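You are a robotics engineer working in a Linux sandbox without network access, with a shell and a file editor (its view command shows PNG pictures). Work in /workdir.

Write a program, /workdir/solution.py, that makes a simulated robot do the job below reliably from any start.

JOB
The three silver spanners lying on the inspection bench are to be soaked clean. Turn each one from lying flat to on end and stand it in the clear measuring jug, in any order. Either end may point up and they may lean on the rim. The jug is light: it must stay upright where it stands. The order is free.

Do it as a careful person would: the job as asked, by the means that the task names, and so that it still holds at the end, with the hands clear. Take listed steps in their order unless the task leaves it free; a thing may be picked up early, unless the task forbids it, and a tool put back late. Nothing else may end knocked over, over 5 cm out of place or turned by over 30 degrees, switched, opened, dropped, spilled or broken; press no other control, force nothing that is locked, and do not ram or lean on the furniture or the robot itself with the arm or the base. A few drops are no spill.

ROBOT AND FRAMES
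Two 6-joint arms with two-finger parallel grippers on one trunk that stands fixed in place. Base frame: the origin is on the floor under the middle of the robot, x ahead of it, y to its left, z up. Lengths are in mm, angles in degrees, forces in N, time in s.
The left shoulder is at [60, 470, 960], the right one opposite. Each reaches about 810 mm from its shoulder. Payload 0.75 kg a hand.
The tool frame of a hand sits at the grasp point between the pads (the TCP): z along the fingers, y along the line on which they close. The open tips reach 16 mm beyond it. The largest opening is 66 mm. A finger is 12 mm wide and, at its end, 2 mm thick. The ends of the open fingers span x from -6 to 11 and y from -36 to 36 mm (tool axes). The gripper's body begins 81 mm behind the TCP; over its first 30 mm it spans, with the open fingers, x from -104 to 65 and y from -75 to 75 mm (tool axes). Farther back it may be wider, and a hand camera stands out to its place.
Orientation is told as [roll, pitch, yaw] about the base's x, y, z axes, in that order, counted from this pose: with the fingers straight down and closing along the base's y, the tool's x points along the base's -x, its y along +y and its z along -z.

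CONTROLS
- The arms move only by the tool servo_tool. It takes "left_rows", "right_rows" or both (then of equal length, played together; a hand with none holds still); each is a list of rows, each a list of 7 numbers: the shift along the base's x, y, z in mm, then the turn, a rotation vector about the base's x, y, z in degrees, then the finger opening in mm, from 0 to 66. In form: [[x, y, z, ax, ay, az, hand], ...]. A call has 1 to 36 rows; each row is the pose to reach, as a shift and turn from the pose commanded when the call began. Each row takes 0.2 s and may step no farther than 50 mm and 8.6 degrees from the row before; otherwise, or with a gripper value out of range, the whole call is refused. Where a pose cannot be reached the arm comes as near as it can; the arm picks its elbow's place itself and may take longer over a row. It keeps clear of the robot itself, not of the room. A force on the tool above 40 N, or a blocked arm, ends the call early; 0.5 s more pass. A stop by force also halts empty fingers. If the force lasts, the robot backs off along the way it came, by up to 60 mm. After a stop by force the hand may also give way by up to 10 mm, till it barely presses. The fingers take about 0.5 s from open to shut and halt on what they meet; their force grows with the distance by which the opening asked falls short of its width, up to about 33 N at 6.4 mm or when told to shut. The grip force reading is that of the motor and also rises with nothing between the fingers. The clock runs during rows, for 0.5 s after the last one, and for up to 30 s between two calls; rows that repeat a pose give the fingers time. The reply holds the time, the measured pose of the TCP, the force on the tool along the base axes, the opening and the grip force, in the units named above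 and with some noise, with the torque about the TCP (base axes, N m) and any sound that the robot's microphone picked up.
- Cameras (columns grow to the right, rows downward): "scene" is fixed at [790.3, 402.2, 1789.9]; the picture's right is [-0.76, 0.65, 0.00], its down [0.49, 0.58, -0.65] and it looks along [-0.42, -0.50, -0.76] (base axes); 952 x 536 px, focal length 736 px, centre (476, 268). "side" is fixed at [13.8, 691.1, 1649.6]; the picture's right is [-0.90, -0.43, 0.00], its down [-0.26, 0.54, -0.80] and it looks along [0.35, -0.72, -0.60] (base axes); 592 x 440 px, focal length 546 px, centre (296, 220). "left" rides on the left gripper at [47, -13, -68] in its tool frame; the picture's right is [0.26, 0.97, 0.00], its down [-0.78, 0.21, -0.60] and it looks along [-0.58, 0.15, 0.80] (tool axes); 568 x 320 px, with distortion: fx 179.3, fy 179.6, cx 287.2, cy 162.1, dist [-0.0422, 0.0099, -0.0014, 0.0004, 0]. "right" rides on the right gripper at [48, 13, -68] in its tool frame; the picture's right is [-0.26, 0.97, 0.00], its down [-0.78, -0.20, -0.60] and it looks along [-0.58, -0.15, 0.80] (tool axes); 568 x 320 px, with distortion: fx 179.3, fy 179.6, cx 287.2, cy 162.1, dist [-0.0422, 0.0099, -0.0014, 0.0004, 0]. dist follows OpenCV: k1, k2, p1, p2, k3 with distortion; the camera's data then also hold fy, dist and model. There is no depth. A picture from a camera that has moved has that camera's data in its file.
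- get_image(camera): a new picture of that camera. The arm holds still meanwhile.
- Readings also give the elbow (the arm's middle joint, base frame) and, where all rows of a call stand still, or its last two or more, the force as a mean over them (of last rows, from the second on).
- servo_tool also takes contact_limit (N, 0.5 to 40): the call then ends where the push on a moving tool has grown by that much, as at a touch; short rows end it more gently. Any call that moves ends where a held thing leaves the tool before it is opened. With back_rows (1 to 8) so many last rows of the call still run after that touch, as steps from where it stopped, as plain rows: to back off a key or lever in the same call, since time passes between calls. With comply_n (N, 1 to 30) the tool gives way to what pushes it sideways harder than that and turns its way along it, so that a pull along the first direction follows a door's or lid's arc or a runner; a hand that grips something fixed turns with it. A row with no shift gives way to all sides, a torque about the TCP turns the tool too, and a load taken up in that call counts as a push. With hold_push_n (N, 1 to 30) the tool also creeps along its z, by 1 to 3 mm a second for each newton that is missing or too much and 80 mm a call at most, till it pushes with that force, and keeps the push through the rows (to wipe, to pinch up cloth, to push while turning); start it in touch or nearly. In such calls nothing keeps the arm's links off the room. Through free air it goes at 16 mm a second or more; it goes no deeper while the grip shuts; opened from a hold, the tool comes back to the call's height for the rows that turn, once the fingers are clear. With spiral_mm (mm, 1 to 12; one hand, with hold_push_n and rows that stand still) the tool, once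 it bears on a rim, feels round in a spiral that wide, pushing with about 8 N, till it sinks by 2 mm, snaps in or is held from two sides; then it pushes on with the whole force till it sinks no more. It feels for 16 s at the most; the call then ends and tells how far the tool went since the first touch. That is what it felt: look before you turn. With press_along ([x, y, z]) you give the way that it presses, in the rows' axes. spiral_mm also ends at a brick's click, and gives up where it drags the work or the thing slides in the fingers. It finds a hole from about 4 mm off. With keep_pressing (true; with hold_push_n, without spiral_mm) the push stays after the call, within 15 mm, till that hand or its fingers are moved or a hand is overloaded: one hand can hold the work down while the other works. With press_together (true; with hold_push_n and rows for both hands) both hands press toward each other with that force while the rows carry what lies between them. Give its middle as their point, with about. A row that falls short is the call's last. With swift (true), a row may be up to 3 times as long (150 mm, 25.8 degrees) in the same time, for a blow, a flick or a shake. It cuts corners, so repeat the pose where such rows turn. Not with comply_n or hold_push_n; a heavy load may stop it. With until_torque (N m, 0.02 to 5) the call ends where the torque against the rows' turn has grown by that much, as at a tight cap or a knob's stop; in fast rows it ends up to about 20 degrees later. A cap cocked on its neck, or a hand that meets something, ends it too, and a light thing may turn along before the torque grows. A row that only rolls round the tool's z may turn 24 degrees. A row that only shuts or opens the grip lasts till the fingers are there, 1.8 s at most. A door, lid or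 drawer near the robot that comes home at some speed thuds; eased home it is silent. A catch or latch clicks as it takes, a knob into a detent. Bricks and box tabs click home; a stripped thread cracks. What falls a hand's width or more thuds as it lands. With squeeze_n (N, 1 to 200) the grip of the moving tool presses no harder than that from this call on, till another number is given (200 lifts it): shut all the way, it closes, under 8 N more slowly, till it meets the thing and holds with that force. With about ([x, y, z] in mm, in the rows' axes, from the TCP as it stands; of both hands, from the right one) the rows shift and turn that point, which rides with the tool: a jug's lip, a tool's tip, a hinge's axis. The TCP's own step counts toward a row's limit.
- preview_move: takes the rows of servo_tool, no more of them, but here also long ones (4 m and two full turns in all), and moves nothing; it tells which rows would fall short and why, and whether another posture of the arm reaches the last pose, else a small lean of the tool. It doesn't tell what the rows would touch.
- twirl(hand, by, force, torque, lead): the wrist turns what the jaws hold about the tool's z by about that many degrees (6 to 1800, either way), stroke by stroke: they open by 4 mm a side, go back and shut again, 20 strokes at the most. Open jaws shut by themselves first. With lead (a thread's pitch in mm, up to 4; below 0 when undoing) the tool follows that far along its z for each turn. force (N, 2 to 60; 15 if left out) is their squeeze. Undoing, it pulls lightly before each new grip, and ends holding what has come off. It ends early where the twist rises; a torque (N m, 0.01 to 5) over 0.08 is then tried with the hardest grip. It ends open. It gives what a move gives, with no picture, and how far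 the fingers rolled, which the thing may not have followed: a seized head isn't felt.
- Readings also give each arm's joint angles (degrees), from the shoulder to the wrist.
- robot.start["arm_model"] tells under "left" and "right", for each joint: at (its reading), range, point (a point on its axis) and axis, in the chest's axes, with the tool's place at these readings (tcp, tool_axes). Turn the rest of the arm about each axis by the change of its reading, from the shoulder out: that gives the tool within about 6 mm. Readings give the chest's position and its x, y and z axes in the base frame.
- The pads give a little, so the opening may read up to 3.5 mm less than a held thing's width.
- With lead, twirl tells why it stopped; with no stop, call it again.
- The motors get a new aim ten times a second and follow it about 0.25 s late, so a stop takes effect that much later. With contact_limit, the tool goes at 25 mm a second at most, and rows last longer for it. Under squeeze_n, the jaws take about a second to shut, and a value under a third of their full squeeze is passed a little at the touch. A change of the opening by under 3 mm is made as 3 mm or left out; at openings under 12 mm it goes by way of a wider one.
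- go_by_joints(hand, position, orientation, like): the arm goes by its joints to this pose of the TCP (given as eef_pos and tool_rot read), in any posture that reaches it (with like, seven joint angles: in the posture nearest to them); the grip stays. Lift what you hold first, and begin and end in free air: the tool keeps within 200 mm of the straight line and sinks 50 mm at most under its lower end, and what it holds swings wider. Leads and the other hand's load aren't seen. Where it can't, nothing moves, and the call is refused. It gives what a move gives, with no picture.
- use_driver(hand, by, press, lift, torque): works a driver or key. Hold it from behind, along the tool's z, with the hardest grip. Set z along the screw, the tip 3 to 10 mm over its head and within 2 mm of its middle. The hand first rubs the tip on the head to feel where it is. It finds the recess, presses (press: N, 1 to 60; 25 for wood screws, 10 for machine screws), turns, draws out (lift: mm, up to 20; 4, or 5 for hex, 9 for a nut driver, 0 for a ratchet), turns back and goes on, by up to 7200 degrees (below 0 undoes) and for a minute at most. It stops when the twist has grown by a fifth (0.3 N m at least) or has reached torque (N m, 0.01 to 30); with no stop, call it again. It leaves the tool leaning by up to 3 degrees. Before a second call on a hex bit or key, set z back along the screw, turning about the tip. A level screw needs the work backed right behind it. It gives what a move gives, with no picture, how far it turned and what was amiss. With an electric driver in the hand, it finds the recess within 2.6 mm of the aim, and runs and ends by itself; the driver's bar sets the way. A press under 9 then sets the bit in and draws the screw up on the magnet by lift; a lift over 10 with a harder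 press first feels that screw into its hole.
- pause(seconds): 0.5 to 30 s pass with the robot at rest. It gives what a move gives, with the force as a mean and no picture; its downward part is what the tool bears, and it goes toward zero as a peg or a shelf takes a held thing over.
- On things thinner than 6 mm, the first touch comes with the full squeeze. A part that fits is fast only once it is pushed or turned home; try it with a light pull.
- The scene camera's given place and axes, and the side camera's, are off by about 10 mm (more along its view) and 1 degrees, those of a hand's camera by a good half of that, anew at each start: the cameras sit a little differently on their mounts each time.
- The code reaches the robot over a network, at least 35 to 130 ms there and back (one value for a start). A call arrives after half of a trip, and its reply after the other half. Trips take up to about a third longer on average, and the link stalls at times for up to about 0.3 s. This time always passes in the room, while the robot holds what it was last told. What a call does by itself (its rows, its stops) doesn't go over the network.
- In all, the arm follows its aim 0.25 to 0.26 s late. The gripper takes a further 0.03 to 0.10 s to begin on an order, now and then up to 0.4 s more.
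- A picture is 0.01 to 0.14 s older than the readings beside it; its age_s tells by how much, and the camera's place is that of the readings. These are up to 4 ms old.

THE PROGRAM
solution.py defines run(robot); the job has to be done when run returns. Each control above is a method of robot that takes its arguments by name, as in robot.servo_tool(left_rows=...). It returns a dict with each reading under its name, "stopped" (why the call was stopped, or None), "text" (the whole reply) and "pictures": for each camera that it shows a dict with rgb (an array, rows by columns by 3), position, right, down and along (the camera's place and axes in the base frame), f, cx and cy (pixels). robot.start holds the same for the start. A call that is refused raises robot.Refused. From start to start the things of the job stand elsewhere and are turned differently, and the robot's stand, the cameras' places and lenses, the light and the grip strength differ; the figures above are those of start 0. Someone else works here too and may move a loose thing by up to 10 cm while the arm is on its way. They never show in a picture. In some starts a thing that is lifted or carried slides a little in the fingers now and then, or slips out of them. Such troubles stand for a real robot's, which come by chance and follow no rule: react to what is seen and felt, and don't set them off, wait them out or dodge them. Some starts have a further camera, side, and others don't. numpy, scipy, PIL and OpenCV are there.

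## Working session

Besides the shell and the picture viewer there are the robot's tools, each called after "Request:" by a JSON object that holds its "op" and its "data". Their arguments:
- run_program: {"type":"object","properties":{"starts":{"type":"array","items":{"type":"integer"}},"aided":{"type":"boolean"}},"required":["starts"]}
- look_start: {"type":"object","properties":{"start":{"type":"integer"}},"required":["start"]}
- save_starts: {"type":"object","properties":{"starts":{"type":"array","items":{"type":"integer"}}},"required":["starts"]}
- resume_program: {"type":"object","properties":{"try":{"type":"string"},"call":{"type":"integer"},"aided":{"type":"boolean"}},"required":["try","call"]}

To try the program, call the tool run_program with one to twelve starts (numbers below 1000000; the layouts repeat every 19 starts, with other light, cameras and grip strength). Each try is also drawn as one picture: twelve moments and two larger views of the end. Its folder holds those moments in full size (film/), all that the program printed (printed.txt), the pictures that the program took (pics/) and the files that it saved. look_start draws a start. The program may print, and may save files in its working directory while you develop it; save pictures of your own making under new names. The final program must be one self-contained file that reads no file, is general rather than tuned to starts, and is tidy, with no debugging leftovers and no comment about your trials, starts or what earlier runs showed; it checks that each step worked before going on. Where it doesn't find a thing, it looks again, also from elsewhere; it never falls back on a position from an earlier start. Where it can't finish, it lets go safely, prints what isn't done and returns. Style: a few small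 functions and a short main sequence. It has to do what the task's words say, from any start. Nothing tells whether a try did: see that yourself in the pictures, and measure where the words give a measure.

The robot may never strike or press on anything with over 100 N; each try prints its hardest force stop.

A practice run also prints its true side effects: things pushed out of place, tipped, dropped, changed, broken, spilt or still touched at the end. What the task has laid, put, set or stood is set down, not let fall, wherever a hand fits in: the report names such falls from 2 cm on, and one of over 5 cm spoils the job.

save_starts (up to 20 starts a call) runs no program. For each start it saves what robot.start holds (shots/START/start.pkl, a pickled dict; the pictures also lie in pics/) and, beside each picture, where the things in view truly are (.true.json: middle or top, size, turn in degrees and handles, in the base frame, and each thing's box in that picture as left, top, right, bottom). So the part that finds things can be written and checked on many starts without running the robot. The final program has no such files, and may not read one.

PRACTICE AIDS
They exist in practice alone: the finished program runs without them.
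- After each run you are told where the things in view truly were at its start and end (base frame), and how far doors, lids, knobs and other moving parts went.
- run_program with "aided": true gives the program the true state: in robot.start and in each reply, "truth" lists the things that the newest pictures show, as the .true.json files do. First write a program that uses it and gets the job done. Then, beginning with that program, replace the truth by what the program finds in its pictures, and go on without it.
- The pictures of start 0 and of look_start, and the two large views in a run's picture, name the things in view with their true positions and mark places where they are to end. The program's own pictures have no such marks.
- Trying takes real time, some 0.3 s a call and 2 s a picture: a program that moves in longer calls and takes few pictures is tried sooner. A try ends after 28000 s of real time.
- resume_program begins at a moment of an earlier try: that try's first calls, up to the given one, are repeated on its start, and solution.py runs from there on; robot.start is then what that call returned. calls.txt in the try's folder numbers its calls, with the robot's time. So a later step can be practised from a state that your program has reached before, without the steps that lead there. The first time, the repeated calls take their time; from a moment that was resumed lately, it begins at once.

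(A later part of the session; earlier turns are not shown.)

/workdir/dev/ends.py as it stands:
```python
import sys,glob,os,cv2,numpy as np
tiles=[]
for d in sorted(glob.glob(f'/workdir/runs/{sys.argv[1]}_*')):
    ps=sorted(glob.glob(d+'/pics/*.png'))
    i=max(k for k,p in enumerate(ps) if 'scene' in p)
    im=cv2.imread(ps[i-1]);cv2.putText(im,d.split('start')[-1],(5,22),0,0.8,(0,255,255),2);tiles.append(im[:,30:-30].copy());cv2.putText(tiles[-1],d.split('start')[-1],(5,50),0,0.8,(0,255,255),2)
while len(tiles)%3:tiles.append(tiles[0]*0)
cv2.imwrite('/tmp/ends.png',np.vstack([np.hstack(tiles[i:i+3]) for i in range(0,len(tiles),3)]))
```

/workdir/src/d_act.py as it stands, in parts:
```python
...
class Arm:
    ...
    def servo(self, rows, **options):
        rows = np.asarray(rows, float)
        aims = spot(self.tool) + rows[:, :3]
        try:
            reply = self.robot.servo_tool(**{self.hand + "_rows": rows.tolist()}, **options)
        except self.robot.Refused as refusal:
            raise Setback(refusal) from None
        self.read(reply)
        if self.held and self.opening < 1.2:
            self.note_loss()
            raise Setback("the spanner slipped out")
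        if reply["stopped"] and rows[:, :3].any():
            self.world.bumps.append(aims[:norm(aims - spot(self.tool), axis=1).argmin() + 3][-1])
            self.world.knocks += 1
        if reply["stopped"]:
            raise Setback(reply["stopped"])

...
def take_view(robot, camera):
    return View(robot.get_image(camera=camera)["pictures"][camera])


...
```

Request:
{"op": "run_program", "data": {"starts": [410,411,412,413,414,415,416,417,418,419,420,421]}}

```text
start 410: the program ran to its end; ended at 525 s after 266 calls; force stops 0; side effects: none; picture: runs/046_start410/film.png
truly, at the start (base frame, mm): nineteen millimetre spanner middle [390.0, 0.0, 865.0], turned -90.0 degrees; measuring jug middle [515.0, -40.0, 932.0], turned 0.0 degrees; seventeen millimetre spanner middle [330.0, 0.0, 865.0], turned -90.0 degrees; thirteen millimetre spanner middle [270.0, 0.0, 864.0], turned -90.0 degrees; press ram middle [360.0, 250.0, 1052.0], slid to -0.0 (shut 0.0, open 60.0); press lever middle [402.0, 306.0, 1180.0], turned to -0.0 degrees (shut 0.0, open 100.0); steel end plug middle [500.0, 170.0, 871.0], turned -90.0 degrees; steel end plug middle [510.0, 240.0, 871.0], turned -20.0 degrees; steel end plug middle [495.0, 315.0, 871.0], turned 50.0 degrees
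truly, at the end (base frame, mm): nineteen millimetre spanner middle [515.0, -36.0, 959.0], turned -141.0 degrees; measuring jug middle [521.0, -45.0, 932.0], turned -6.0 degrees; seventeen millimetre spanner middle [520.0, -38.0, 952.0], turned 0.0 degrees; thirteen millimetre spanner middle [522.0, -42.0, 940.0], turned 66.0 degrees; press lever middle [402.0, 306.0, 1180.0], turned to -0.0 degrees (shut 0.0, open 100.0); press ram middle [360.0, 250.0, 1052.0], slid to -0.0 (shut 0.0, open 60.0); oil can middle [360.0, 550.0, 953.0], turned -15.0 degrees
truly, parts that move: press ram slides from 0 (shut) to 60 (open) mm: -0 at the start, -0 to -0 on the way, -0 at the end; press lever turns from 0 (shut) to 100 (open) degrees: -0 at the start, -0 to -0 on the way, -0 at the end; jaw drawer slides from 0 (shut) to 380 (open) mm: 0 at the start, 0 to 0 on the way, 0 at the end
Trying again: the spanner slipped out
Trying again: the spanner slipped out
Trying again: the spanner did not lie where it was
Trying again: the spanner slipped out

start 411: the program ran to its end; ended at 307 s after 161 calls; force stops 0; side effects: none; picture: runs/046_start411/film.png
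truly, at the start (base frame, mm): nineteen millimetre spanner middle [440.0, -50.0, 865.0], turned -90.0 degrees; measuring jug middle [565.0, -90.0, 932.0], turned 0.0 degrees; seventeen millimetre spanner middle [380.0, -50.0, 865.0], turned -90.0 degrees; thirteen millimetre spanner middle [320.0, -50.0, 864.0], turned -90.0 degrees; press lever middle [452.0, 256.0, 1180.0], turned to -0.0 degrees (shut 0.0, open 100.0); oil can middle [410.0, 500.0, 953.0], turned -15.0 degrees; press ram middle [410.0, 200.0, 1052.0], slid to -0.0 (shut 0.0, open 60.0); oil pad tin middle [585.0, 510.0, 870.0], turned -90.0 degrees; rubber stamp middle [600.0, 380.0, 899.0], turned -10.0 degrees
truly, at the end (base frame, mm): nineteen millimetre spanner middle [553.0, -66.0, 963.0], turned 27.0 degrees; measuring jug middle [564.0, -90.0, 932.0], turned 0.0 degrees; seventeen millimetre spanner middle [560.0, -80.0, 951.0], turned 58.0 degrees; thirteen millimetre spanner middle [570.0, -85.0, 943.0], turned -31.0 degrees; oil can middle [410.0, 500.0, 953.0], turned -15.0 degrees; press lever middle [452.0, 256.0, 1180.0], turned to -0.0 degrees (shut 0.0, open 100.0); press ram middle [410.0, 200.0, 1052.0], slid to -0.0 (shut 0.0, open 60.0)
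truly, parts that move: press lever turns from 0 (shut) to 100 (open) degrees: -0 at the start, -0 to -0 on the way, -0 at the end; press ram slides from 0 (shut) to 60 (open) mm: -0 at the start, -0 to -0 on the way, -0 at the end; jaw drawer slides from 0 (shut) to 380 (open) mm: 0 at the start, 0 to 0 on the way, 0 at the end

start 412: the program ran to its end; ended at 377 s after 191 calls; force stops 0; side effects: none; picture: runs/046_start412/film.png
truly, at the start (base frame, mm): nineteen millimetre spanner middle [390.0, 150.0, 865.0], turned -90.0 degrees; measuring jug middle [515.0, 110.0, 932.0], turned 0.0 degrees; seventeen millimetre spanner middle [330.0, 150.0, 865.0], turned -90.0 degrees; thirteen millimetre spanner middle [270.0, 150.0, 864.0], turned -90.0 degrees; press ram middle [360.0, 400.0, 1052.0], slid to -0.0 (shut 0.0, open 60.0); press lever middle [402.0, 456.0, 1180.0], turned to -0.0 degrees (shut 0.0, open 100.0); steel end plug middle [500.0, 320.0, 871.0], turned -90.0 degrees; steel end plug middle [510.0, 390.0, 871.0], turned -20.0 degrees; steel end plug middle [495.0, 465.0, 871.0], turned 50.0 degrees
truly, at the end (base frame, mm): nineteen millimetre spanner middle [507.0, 99.0, 958.0], turned 127.0 degrees; measuring jug middle [514.0, 110.0, 932.0], turned 0.0 degrees; seventeen millimetre spanner middle [509.0, 91.0, 952.0], turned -24.0 degrees; thirteen millimetre spanner middle [522.0, 115.0, 943.0], turned 154.0 degrees; press lever middle [402.0, 456.0, 1180.0], turned to -0.0 degrees (shut 0.0, open 100.0); press ram middle [360.0, 400.0, 1052.0], slid to -0.0 (shut 0.0, open 60.0); oil can middle [360.0, 700.0, 953.0], turned -15.0 degrees; steel end plug middle [495.0, 465.0, 871.0], turned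 50.0 degrees
truly, parts that move: press ram slides from 0 (shut) to 60 (open) mm: -0 at the start, -0 to -0 on the way, -0 at the end; press lever turns from 0 (shut) to 100 (open) degrees: -0 at the start, -0 to -0 on the way, -0 at the end; jaw drawer slides from 0 (shut) to 380 (open) mm: 0 at the start, 0 to 0 on the way, 0 at the end; toggle clamp bar turns from -3 (shut) to 100 (open) degrees: 81.1 at the start, 81.1 to 81.1 on the way, 81.1 at the end
Trying again: the spanner has moved
Trying again: the spanner sits badly in the fingers

start 413: the program ran to its end; ended at 331 s after 182 calls; force stops 0; side effects: none; picture: runs/046_start413/film.png
truly, at the start (base frame, mm): nineteen millimetre spanner middle [440.0, -50.0, 865.0], turned -90.0 degrees; measuring jug middle [565.0, -90.0, 932.0], turned 0.0 degrees; seventeen millimetre spanner middle [380.0, -50.0, 865.0], turned -90.0 degrees; thirteen millimetre spanner middle [320.0, -50.0, 864.0], turned -90.0 degrees; press lever middle [452.0, 256.0, 1180.0], turned to -0.0 degrees (shut 0.0, open 100.0); oil can middle [410.0, 500.0, 953.0], turned -15.0 degrees; press ram middle [410.0, 200.0, 1052.0], slid to -0.0 (shut 0.0, open 60.0); oil pad tin middle [585.0, 510.0, 870.0], turned -90.0 degrees; rubber stamp middle [600.0, 380.0, 899.0], turned -10.0 degrees
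truly, at the end (base frame, mm): nineteen millimetre spanner middle [555.0, -77.0, 963.0], turned 14.0 degrees; measuring jug middle [561.0, -95.0, 932.0], turned 2.0 degrees; seventeen millimetre spanner middle [562.0, -98.0, 952.0], turned 33.0 degrees; thirteen millimetre spanner middle [562.0, -94.0, 941.0], turned 58.0 degrees; oil can middle [410.0, 500.0, 953.0], turned -15.0 degrees; press lever middle [452.0, 256.0, 1180.0], turned to -0.0 degrees (shut 0.0, open 100.0); press ram middle [410.0, 200.0, 1052.0], slid to -0.0 (shut 0.0, open 60.0)
truly, parts that move: press lever turns from 0 (shut) to 100 (open) degrees: -0 at the start, -0 to -0 on the way, -0 at the end; press ram slides from 0 (shut) to 60 (open) mm: -0 at the start, -0 to -0 on the way, -0 at the end; jaw drawer slides from 0 (shut) to 380 (open) mm: 0 at the start, 0 to 0 on the way, 0 at the end
Trying again: the spanner did not reach the jug's floor

start 414: the program ran to its end; ended at 349 s after 180 calls; force stops 0; side effects: none; picture: runs/046_start414/film.png
truly, at the start (base frame, mm): nineteen millimetre spanner middle [440.0, -50.0, 865.0], turned -90.0 degrees; measuring jug middle [565.0, -90.0, 932.0], turned 0.0 degrees; seventeen millimetre spanner middle [380.0, -50.0, 865.0], turned -90.0 degrees; thirteen millimetre spanner middle [320.0, -50.0, 864.0], turned -90.0 degrees; press lever middle [452.0, 256.0, 1180.0], turned to -0.0 degrees (shut 0.0, open 100.0); oil can middle [410.0, 500.0, 953.0], turned -15.0 degrees; press ram middle [410.0, 200.0, 1052.0], slid to -0.0 (shut 0.0, open 60.0); oil pad tin middle [585.0, 510.0, 870.0], turned -90.0 degrees; rubber stamp middle [600.0, 380.0, 899.0], turned -10.0 degrees
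truly, at the end (base frame, mm): nineteen millimetre spanner middle [567.0, -99.0, 959.0], turned 10.0 degrees; measuring jug middle [565.0, -90.0, 932.0], turned 0.0 degrees; seventeen millimetre spanner middle [567.0, -76.0, 953.0], turned -5.0 degrees; thirteen millimetre spanner middle [576.0, -83.0, 945.0], turned 51.0 degrees; oil can middle [410.0, 500.0, 953.0], turned -15.0 degrees; press lever middle [452.0, 256.0, 1180.0], turned to -0.0 degrees (shut 0.0, open 100.0); press ram middle [410.0, 200.0, 1052.0], slid to -0.0 (shut 0.0, open 60.0)
truly, parts that move: press lever turns from 0 (shut) to 100 (open) degrees: -0 at the start, -0 to -0 on the way, -0 at the end; press ram slides from 0 (shut) to 60 (open) mm: -0 at the start, -0 to -0 on the way, -0 at the end; jaw drawer slides from 0 (shut) to 380 (open) mm: 0 at the start, 0 to 0 on the way, 0 at the end
Trying again: the spanner slipped out

start 415: the program ran to its end; ended at 330 s after 169 calls; force stops 0; side effects: none; picture: runs/046_start415/film.png
truly, at the start (base frame, mm): nineteen millimetre spanner middle [490.0, 100.0, 865.0], turned -90.0 degrees; measuring jug middle [615.0, 60.0, 932.0], turned 0.0 degrees; seventeen millimetre spanner middle [430.0, 100.0, 865.0], turned -90.0 degrees; thirteen millimetre spanner middle [370.0, 100.0, 864.0], turned -90.0 degrees; press ram middle [460.0, 350.0, 1052.0], slid to -0.0 (shut 0.0, open 60.0); press lever middle [502.0, 406.0, 1180.0], turned to -0.0 degrees (shut 0.0, open 100.0)
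truly, at the end (base frame, mm): nineteen millimetre spanner middle [612.0, 61.0, 962.0], turned 142.0 degrees; measuring jug middle [610.0, 59.0, 932.0], turned 5.0 degrees; seventeen millimetre spanner middle [607.0, 40.0, 951.0], turned 168.0 degrees; thirteen millimetre spanner middle [612.0, 61.0, 941.0], turned 165.0 degrees; press ram middle [460.0, 350.0, 1052.0], slid to -0.0 (shut 0.0, open 60.0); press lever middle [502.0, 406.0, 1180.0], turned to -0.0 degrees (shut 0.0, open 100.0); oil can middle [460.0, 650.0, 953.0], turned -15.0 degrees
truly, parts that move: press ram slides from 0 (shut) to 60 (open) mm: -0 at the start, -0 to -0 on the way, -0 at the end; press lever turns from 0 (shut) to 100 (open) degrees: -0 at the start, -0 to -0 on the way, -0 at the end; jaw drawer slides from 0 (shut) to 380 (open) mm: 0 at the start, 0 to 0 on the way, 0 at the end; toggle clamp bar turns from -3 (shut) to 100 (open) degrees: 81.1 at the start, 81.1 to 81.1 on the way, 81.1 at the end
Trying again: the spanner slipped out
Trying again: the spanner did not reach the jug's floor
Trying again: the spanner slipped out

start 416: the program ran to its end; ended at 310 s after 167 calls; force stops 0; side effects: none; picture: runs/046_start416/film.png
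truly, at the start (base frame, mm): nineteen millimetre spanner middle [440.0, -50.0, 865.0], turned -90.0 degrees; measuring jug middle [565.0, -90.0, 932.0], turned 0.0 degrees; seventeen millimetre spanner middle [380.0, -50.0, 865.0], turned -90.0 degrees; thirteen millimetre spanner middle [320.0, -50.0, 864.0], turned -90.0 degrees; press lever middle [452.0, 256.0, 1180.0], turned to -0.0 degrees (shut 0.0, open 100.0); oil can middle [410.0, 500.0, 953.0], turned -15.0 degrees; press ram middle [410.0, 200.0, 1052.0], slid to -0.0 (shut 0.0, open 60.0); oil pad tin middle [585.0, 510.0, 870.0], turned -90.0 degrees; rubber stamp middle [600.0, 380.0, 899.0], turned -10.0 degrees
truly, at the end (base frame, mm): nineteen millimetre spanner middle [558.0, -75.0, 961.0], turned 18.0 degrees; measuring jug middle [564.0, -90.0, 932.0], turned 0.0 degrees; seventeen millimetre spanner middle [570.0, -87.0, 953.0], turned 50.0 degrees; thirteen millimetre spanner middle [570.0, -77.0, 944.0], turned -10.0 degrees; oil can middle [410.0, 500.0, 953.0], turned -15.0 degrees; press lever middle [452.0, 256.0, 1180.0], turned to -0.0 degrees (shut 0.0, open 100.0); press ram middle [410.0, 200.0, 1052.0], slid to -0.0 (shut 0.0, open 60.0)
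truly, parts that move: press lever turns from 0 (shut) to 100 (open) degrees: -0 at the start, -0 to -0 on the way, -0 at the end; press ram slides from 0 (shut) to 60 (open) mm: -0 at the start, -0 to -0 on the way, -0 at the end; jaw drawer slides from 0 (shut) to 380 (open) mm: 0 at the start, 0 to 0 on the way, 0 at the end

start 417: the program ran to its end; ended at 376 s after 183 calls; force stops 0; side effects: none; picture: runs/046_start417/film.png
truly, at the start (base frame, mm): nineteen millimetre spanner middle [390.0, 150.0, 865.0], turned -90.0 degrees; measuring jug middle [515.0, 110.0, 932.0], turned 0.0 degrees; seventeen millimetre spanner middle [330.0, 150.0, 865.0], turned -90.0 degrees; thirteen millimetre spanner middle [270.0, 150.0, 864.0], turned -90.0 degrees; press ram middle [360.0, 400.0, 1052.0], slid to -0.0 (shut 0.0, open 60.0); press lever middle [402.0, 456.0, 1180.0], turned to -0.0 degrees (shut 0.0, open 100.0); steel end plug middle [500.0, 320.0, 871.0], turned -90.0 degrees; steel end plug middle [510.0, 390.0, 871.0], turned -20.0 degrees; steel end plug middle [495.0, 465.0, 871.0], turned 50.0 degrees
truly, at the end (base frame, mm): nineteen millimetre spanner middle [517.0, 119.0, 957.0], turned 180.0 degrees; measuring jug middle [515.0, 110.0, 932.0], turned 0.0 degrees; seventeen millimetre spanner middle [512.0, 94.0, 952.0], turned 150.0 degrees; thirteen millimetre spanner middle [518.0, 96.0, 944.0], turned 175.0 degrees; press lever middle [402.0, 456.0, 1180.0], turned to -0.0 degrees (shut 0.0, open 100.0); press ram middle [360.0, 400.0, 1052.0], slid to -0.0 (shut 0.0, open 60.0); oil can middle [360.0, 700.0, 953.0], turned -15.0 degrees; steel end plug middle [495.0, 465.0, 871.0], turned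 50.0 degrees
truly, parts that move: press ram slides from 0 (shut) to 60 (open) mm: -0 at the start, -0 to -0 on the way, -0 at the end; press lever turns from 0 (shut) to 100 (open) degrees: -0 at the start, -0 to -0 on the way, -0 at the end; jaw drawer slides from 0 (shut) to 380 (open) mm: 0 at the start, 0 to 0 on the way, 0 at the end; toggle clamp bar turns from -3 (shut) to 100 (open) degrees: 81.1 at the start, 81.1 to 81.1 on the way, 81.1 at the end
Trying again: the spanner has moved
Trying again: the spanner slipped out

start 418: the program ran to its end; ended at 299 s after 160 calls; force stops 0; side effects: none; picture: runs/046_start418/film.png
truly, at the start (base frame, mm): nineteen millimetre spanner middle [440.0, -50.0, 865.0], turned -90.0 degrees; measuring jug middle [565.0, -90.0, 932.0], turned 0.0 degrees; seventeen millimetre spanner middle [380.0, -50.0, 865.0], turned -90.0 degrees; thirteen millimetre spanner middle [320.0, -50.0, 864.0], turned -90.0 degrees; press lever middle [452.0, 256.0, 1180.0], turned to -0.0 degrees (shut 0.0, open 100.0); oil can middle [410.0, 500.0, 953.0], turned -15.0 degrees; press ram middle [410.0, 200.0, 1052.0], slid to -0.0 (shut 0.0, open 60.0); oil pad tin middle [585.0, 510.0, 870.0], turned -90.0 degrees; rubber stamp middle [600.0, 380.0, 899.0], turned -10.0 degrees; steel end plug middle [545.0, 265.0, 871.0], turned 50.0 degrees
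truly, at the end (base frame, mm): nineteen millimetre spanner middle [564.0, -81.0, 959.0], turned 7.0 degrees; measuring jug middle [564.0, -90.0, 932.0], turned 0.0 degrees; seventeen millimetre spanner middle [570.0, -93.0, 952.0], turned 31.0 degrees; thirteen millimetre spanner middle [565.0, -79.0, 943.0], turned 56.0 degrees; oil can middle [410.0, 500.0, 953.0], turned -15.0 degrees; press lever middle [452.0, 256.0, 1180.0], turned to -0.0 degrees (shut 0.0, open 100.0); press ram middle [410.0, 200.0, 1052.0], slid to -0.0 (shut 0.0, open 60.0)
truly, parts that move: press lever turns from 0 (shut) to 100 (open) degrees: -0 at the start, -0 to -0 on the way, -0 at the end; press ram slides from 0 (shut) to 60 (open) mm: -0 at the start, -0 to -0 on the way, -0 at the end; jaw drawer slides from 0 (shut) to 380 (open) mm: 0 at the start, 0 to 0 on the way, 0 at the end

start 419: the program ran to its end; ended at 315 s after 165 calls; force stops 0; side effects: none; picture: runs/046_start419/film.png
truly, at the start (base frame, mm): nineteen millimetre spanner middle [390.0, 0.0, 865.0], turned -90.0 degrees; measuring jug middle [515.0, -40.0, 932.0], turned 0.0 degrees; seventeen millimetre spanner middle [330.0, 0.0, 865.0], turned -90.0 degrees; thirteen millimetre spanner middle [270.0, 0.0, 864.0], turned -90.0 degrees; press lever middle [402.0, 306.0, 1180.0], turned to -0.0 degrees (shut 0.0, open 100.0); press ram middle [360.0, 250.0, 1052.0], slid to -0.0 (shut 0.0, open 60.0); oil can middle [360.0, 550.0, 953.0], turned -15.0 degrees; rubber stamp middle [550.0, 430.0, 899.0], turned -10.0 degrees; steel end plug middle [495.0, 315.0, 871.0], turned 50.0 degrees; oil pad tin middle [535.0, 560.0, 870.0], turned -90.0 degrees; degreaser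 spray bottle trigger middle [680.0, 601.0, 1040.0], turned to -0.0 degrees (shut 0.0, open 20.0); steel end plug middle [510.0, 240.0, 871.0], turned -20.0 degrees; degreaser spray bottle middle [680.0, 570.0, 972.0], turned -90.0 degrees
truly, at the end (base frame, mm): nineteen millimetre spanner middle [500.0, -16.0, 963.0], turned 35.0 degrees; measuring jug middle [513.0, -41.0, 932.0], turned -1.0 degrees; seventeen millimetre spanner middle [508.0, -32.0, 951.0], turned 55.0 degrees; thirteen millimetre spanner middle [509.0, -25.0, 941.0], turned -8.0 degrees; press lever middle [402.0, 306.0, 1180.0], turned to -0.0 degrees (shut 0.0, open 100.0); press ram middle [360.0, 250.0, 1052.0], slid to -0.0 (shut 0.0, open 60.0); oil can middle [360.0, 550.0, 953.0], turned -15.0 degrees
truly, parts that move: press lever turns from 0 (shut) to 100 (open) degrees: -0 at the start, -0 to -0 on the way, -0 at the end; press ram slides from 0 (shut) to 60 (open) mm: -0 at the start, -0 to -0 on the way, -0 at the end; degreaser spray bottle trigger turns from 0 (shut) to 20 (open) degrees: -0 at the start, -0 to -0 on the way, -0 at the end; jaw drawer slides from 0 (shut) to 380 (open) mm: 0 at the start, 0 to 0 on the way, 0 at the end

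start 420: the program ran to its end; ended at 397 s after 210 calls; force stops 0; side effects: none; picture: runs/046_start420/film.png
truly, at the start (base frame, mm): nineteen millimetre spanner middle [417.0, -205.0, 865.0], turned -135.0 degrees; measuring jug middle [477.0, -321.0, 932.0], turned -45.0 degrees; seventeen millimetre spanner middle [375.0, -163.0, 865.0], turned -135.0 degrees; thirteen millimetre spanner middle [332.0, -120.0, 864.0], turned -135.0 degrees
truly, at the end (base frame, mm): nineteen millimetre spanner middle [484.0, -326.0, 957.0], turned -177.0 degrees; measuring jug middle [477.0, -321.0, 932.0], turned -45.0 degrees; seventeen millimetre spanner middle [479.0, -283.0, 955.0], turned 15.0 degrees; thirteen millimetre spanner middle [495.0, -315.0, 946.0], turned 21.0 degrees
truly, parts that move: press ram slides from 0 (shut) to 60 (open) mm: -0 at the start, -0 to -0 on the way, -0 at the end; jaw drawer slides from 0 (shut) to 380 (open) mm: 0 at the start, 0 to 0 on the way, 0 at the end; press lever turns from 0 (shut) to 100 (open) degrees: -0 at the start, -0 to -0 on the way, -0 at the end
Trying again: the spanner has moved
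Trying again: the spanner has moved

start 421: the program ran to its end; ended at 473 s after 259 calls; force stops 0; side effects: none; picture: runs/046_start421/film.png
truly, at the start (base frame, mm): nineteen millimetre spanner middle [417.0, -205.0, 865.0], turned -135.0 degrees; measuring jug middle [477.0, -321.0, 932.0], turned -45.0 degrees; seventeen millimetre spanner middle [375.0, -163.0, 865.0], turned -135.0 degrees; thirteen millimetre spanner middle [332.0, -120.0, 864.0], turned -135.0 degrees
truly, at the end (base frame, mm): nineteen millimetre spanner middle [468.0, -293.0, 957.0], turned 71.0 degrees; measuring jug middle [479.0, -324.0, 932.0], turned -44.0 degrees; seventeen millimetre spanner middle [482.0, -295.0, 952.0], turned 11.0 degrees; thirteen millimetre spanner middle [499.0, -326.0, 945.0], turned -159.0 degrees
truly, parts that move: press ram slides from 0 (shut) to 60 (open) mm: -0 at the start, -0 to -0 on the way, -0 at the end; jaw drawer slides from 0 (shut) to 380 (open) mm: 0 at the start, 0 to 0 on the way, 0 at the end; press lever turns from 0 (shut) to 100 (open) degrees: -0 at the start, -0 to -0 on the way, -0 at the end
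Trying again: the spanner slipped out
Trying again: the spanner did not lie where it was
Trying again: the spanner slipped out
Trying again: the spanner slipped out
```

```bash
cd /workdir && python3 dev/ends.py 046 && cmp solution.py runs/046_start421/solution.py && echo same && grep -nE 'open\(|pickle|truth|print\(|#' solution.py; grep -c 'slipped' runs/046_*/printed.txt; grep -l 'Not done' runs/046_*/printed.txt; tail -38 solution.py
```

```text
same
35:# A spanner is let go at this lean, with its foot so far beside the jug's middle that others fit in next to it.
37:# How far the left and the right arm swing inward, one survey after the other, while something is missing.
39:# The job is given up after so many steps, or so many stops against something.
43:# ---------------------------------------------------------------- geometry
155:# ---------------------------------------------------------------- seeing
504:# ---------------------------------------------------------------- planning
829:# ---------------------------------------------------------------- moving
995:# ---------------------------------------------------------------- keeping track
1124:# ---------------------------------------------------------------- the job
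1316:            print("Trying again:", setback)
1318:        print("Not done, or not seen to be:", part)
runs/046_start410/printed.txt:3
runs/046_start411/printed.txt:0
runs/046_start412/printed.txt:0
runs/046_start413/printed.txt:0
runs/046_start414/printed.txt:1
runs/046_start415/printed.txt:2
runs/046_start416/printed.txt:0
runs/046_start417/printed.txt:1
runs/046_start418/printed.txt:0
runs/046_start419/printed.txt:0
runs/046_start420/printed.txt:0
runs/046_start421/printed.txt:3
    arm.withdraw()


def next_step(arms, world, last):
    arm = arms[0]
    arm.withdraw()
    if arm.held:
        world.tries[arm.held] += 1
        if last or world.jug_lost or world.tries[arm.held] > 4 or arm.opening < EDGEWISE:
            lay_down(arm, world, arm.origin)
        else:
            stand(arm, world, line_up(arm, world))
    elif last:
        return True
    elif arm.target:
        check_standing(arm, world)
    elif world.lying and not world.jug_lost and (world.press is not None or world.surveys > 3):
        choose(arms, world)
        size, grip, goal = close_in(arms[0], world)
        grasp(arms[0], world, size, grip)
        if goal is not None:
            lay_down(arms[0], world, goal)
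    else:
        survey(arms, world)
        return not world.missing() or world.surveys > len(LOOKOUTS) and (world.jug_lost or not world.lying)


def run(robot):
    world = World()
    arms = sorted((Arm(robot, hand, world) for hand in SHOULDERS), key=lambda arm: abs(arm.tool[1, 3]))
    for steps_left in range(STEPS, 0, -1):
        try:
            if next_step(arms, world, last=steps_left <= 4 or world.knocks >= KNOCKS):
                break
        except Setback as setback:
            print("Trying again:", setback)
    for part in world.missing():
        print("Not done, or not seen to be:", part)
```

View /tmp/ends.png

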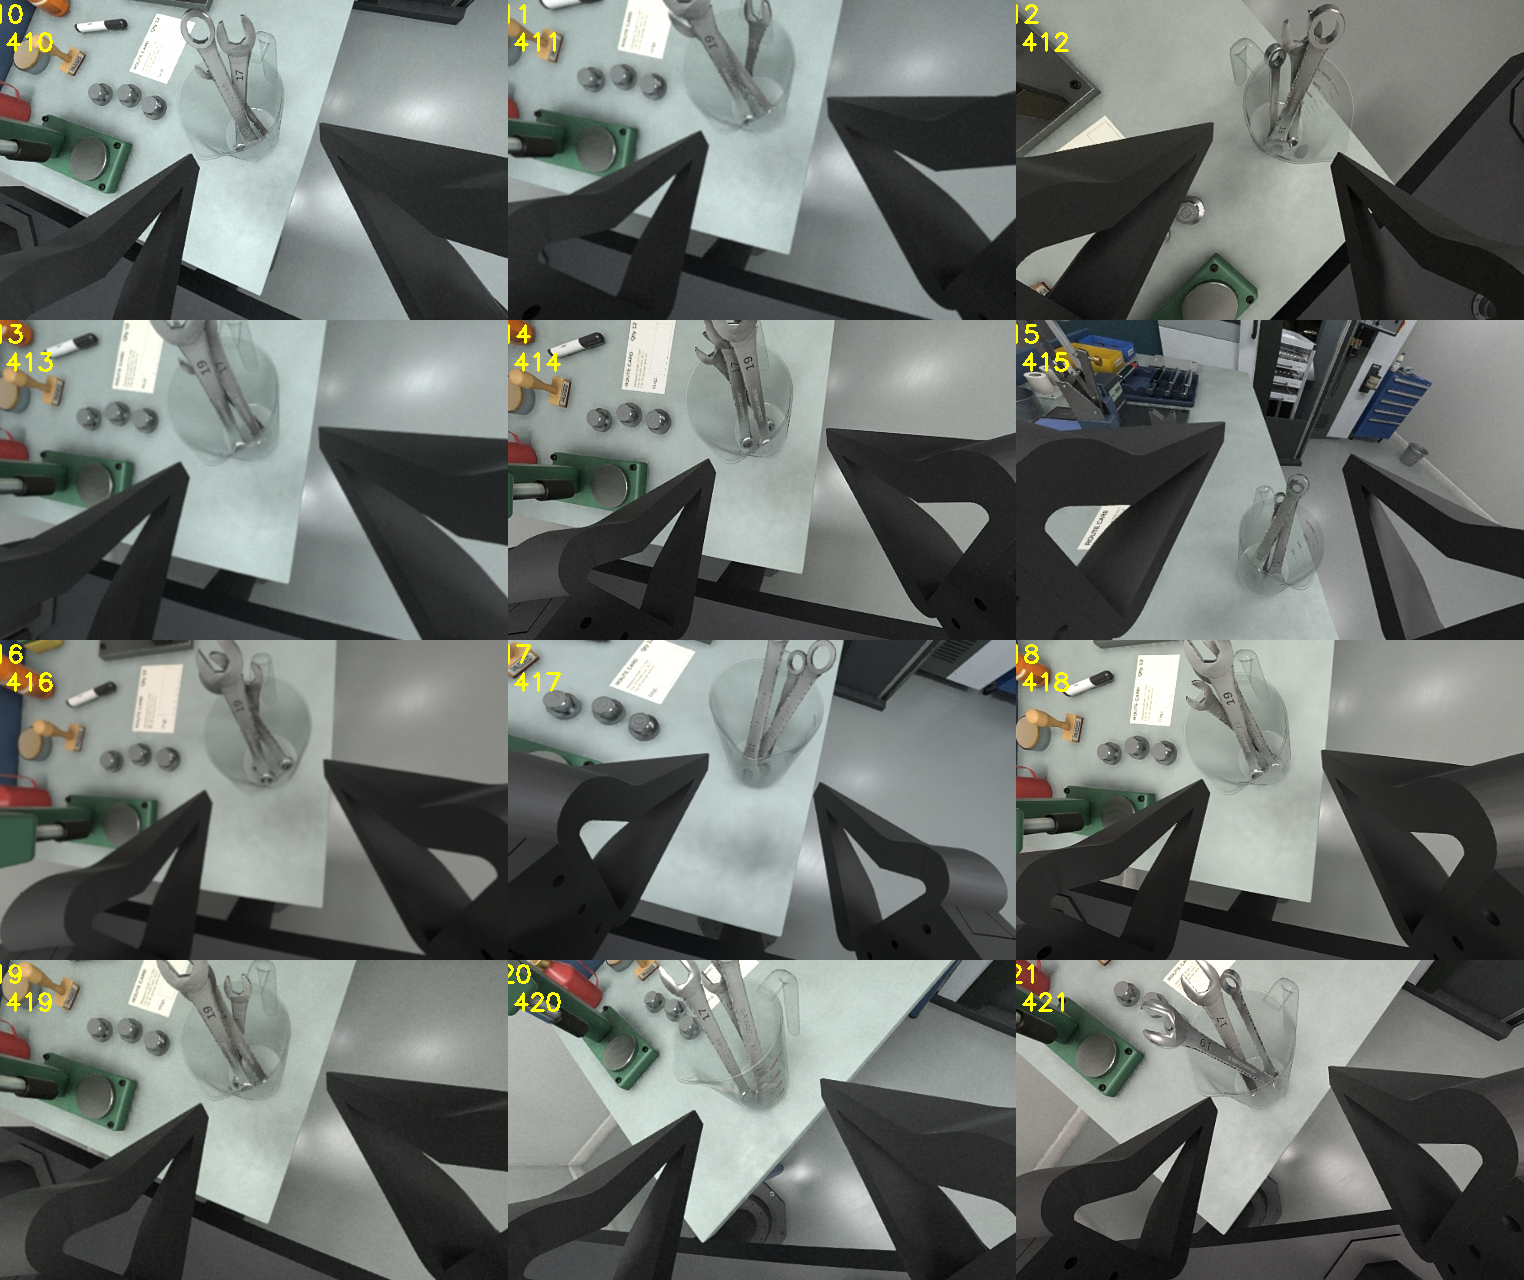

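```bash
cd /workdir && tail -42 runs/046_start415/calls.txt | tr '\n' ';' | sed 's/servo_tool/S/g; s/get_image/PIC/g'; python3 - <<'E'
import glob,cv2,numpy as np
ps=sorted(glob.glob('/workdir/runs/046_start415/pics/*left.png'))[-9:]
t=[]
for p in ps:
    im=cv2.imread(p)[:,40:-40].copy();cv2.putText(im,p.split('/')[-1][:3],(5,25),0,0.8,(0,255,255),2);t.append(im)
cv2.imwrite('/tmp/s.png',np.vstack([np.hstack(t[i:i+3]) for i in (0,3,6)]))
E
```

```text
128 263.4 s PIC;129 264.7 s S;130 266.5 s S;131 267.3 s S;132 269.2 s S;133 270.0 s S;134 271.4 s S;135 273.4 s S;136 274.1 s S;137 279.2 s S;138 280.6 s S;139 280.6 s PIC;140 285.1 s S;141 286.3 s S;142 286.4 s PIC;143 292.0 s S;144 292.8 s S;145 292.8 s PIC;146 294.2 s S;147 296.0 s S;148 297.0 s S;149 298.7 s S;150 299.5 s S;151 300.9 s S;152 302.6 s S;153 304.0 s S;154 305.0 s S;155 310.1 s S;156 311.1 s S;157 312.3 s S;158 313.8 s S;159 315.0 s S;160 315.0 s PIC;161 322.1 s S;162 323.2 s S;163 326.0 s S;164 327.8 s S;165 329.2 s S;166 329.2 s PIC;167 329.4 s PIC;168 329.4 s PIC;169 329.5 s PIC;
```

View /tmp/s.png

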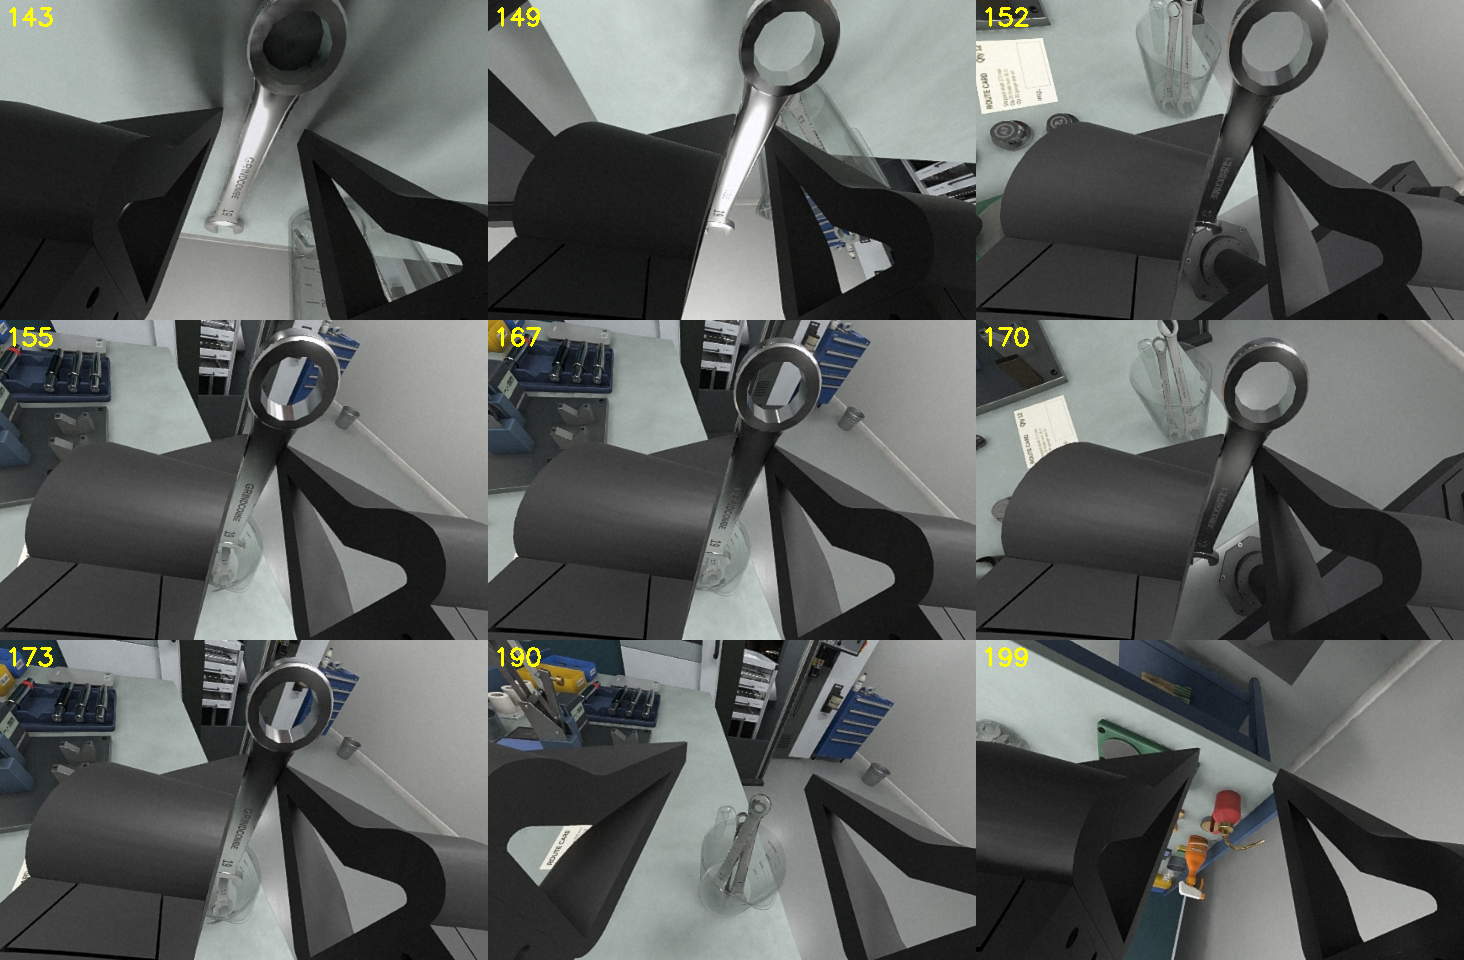

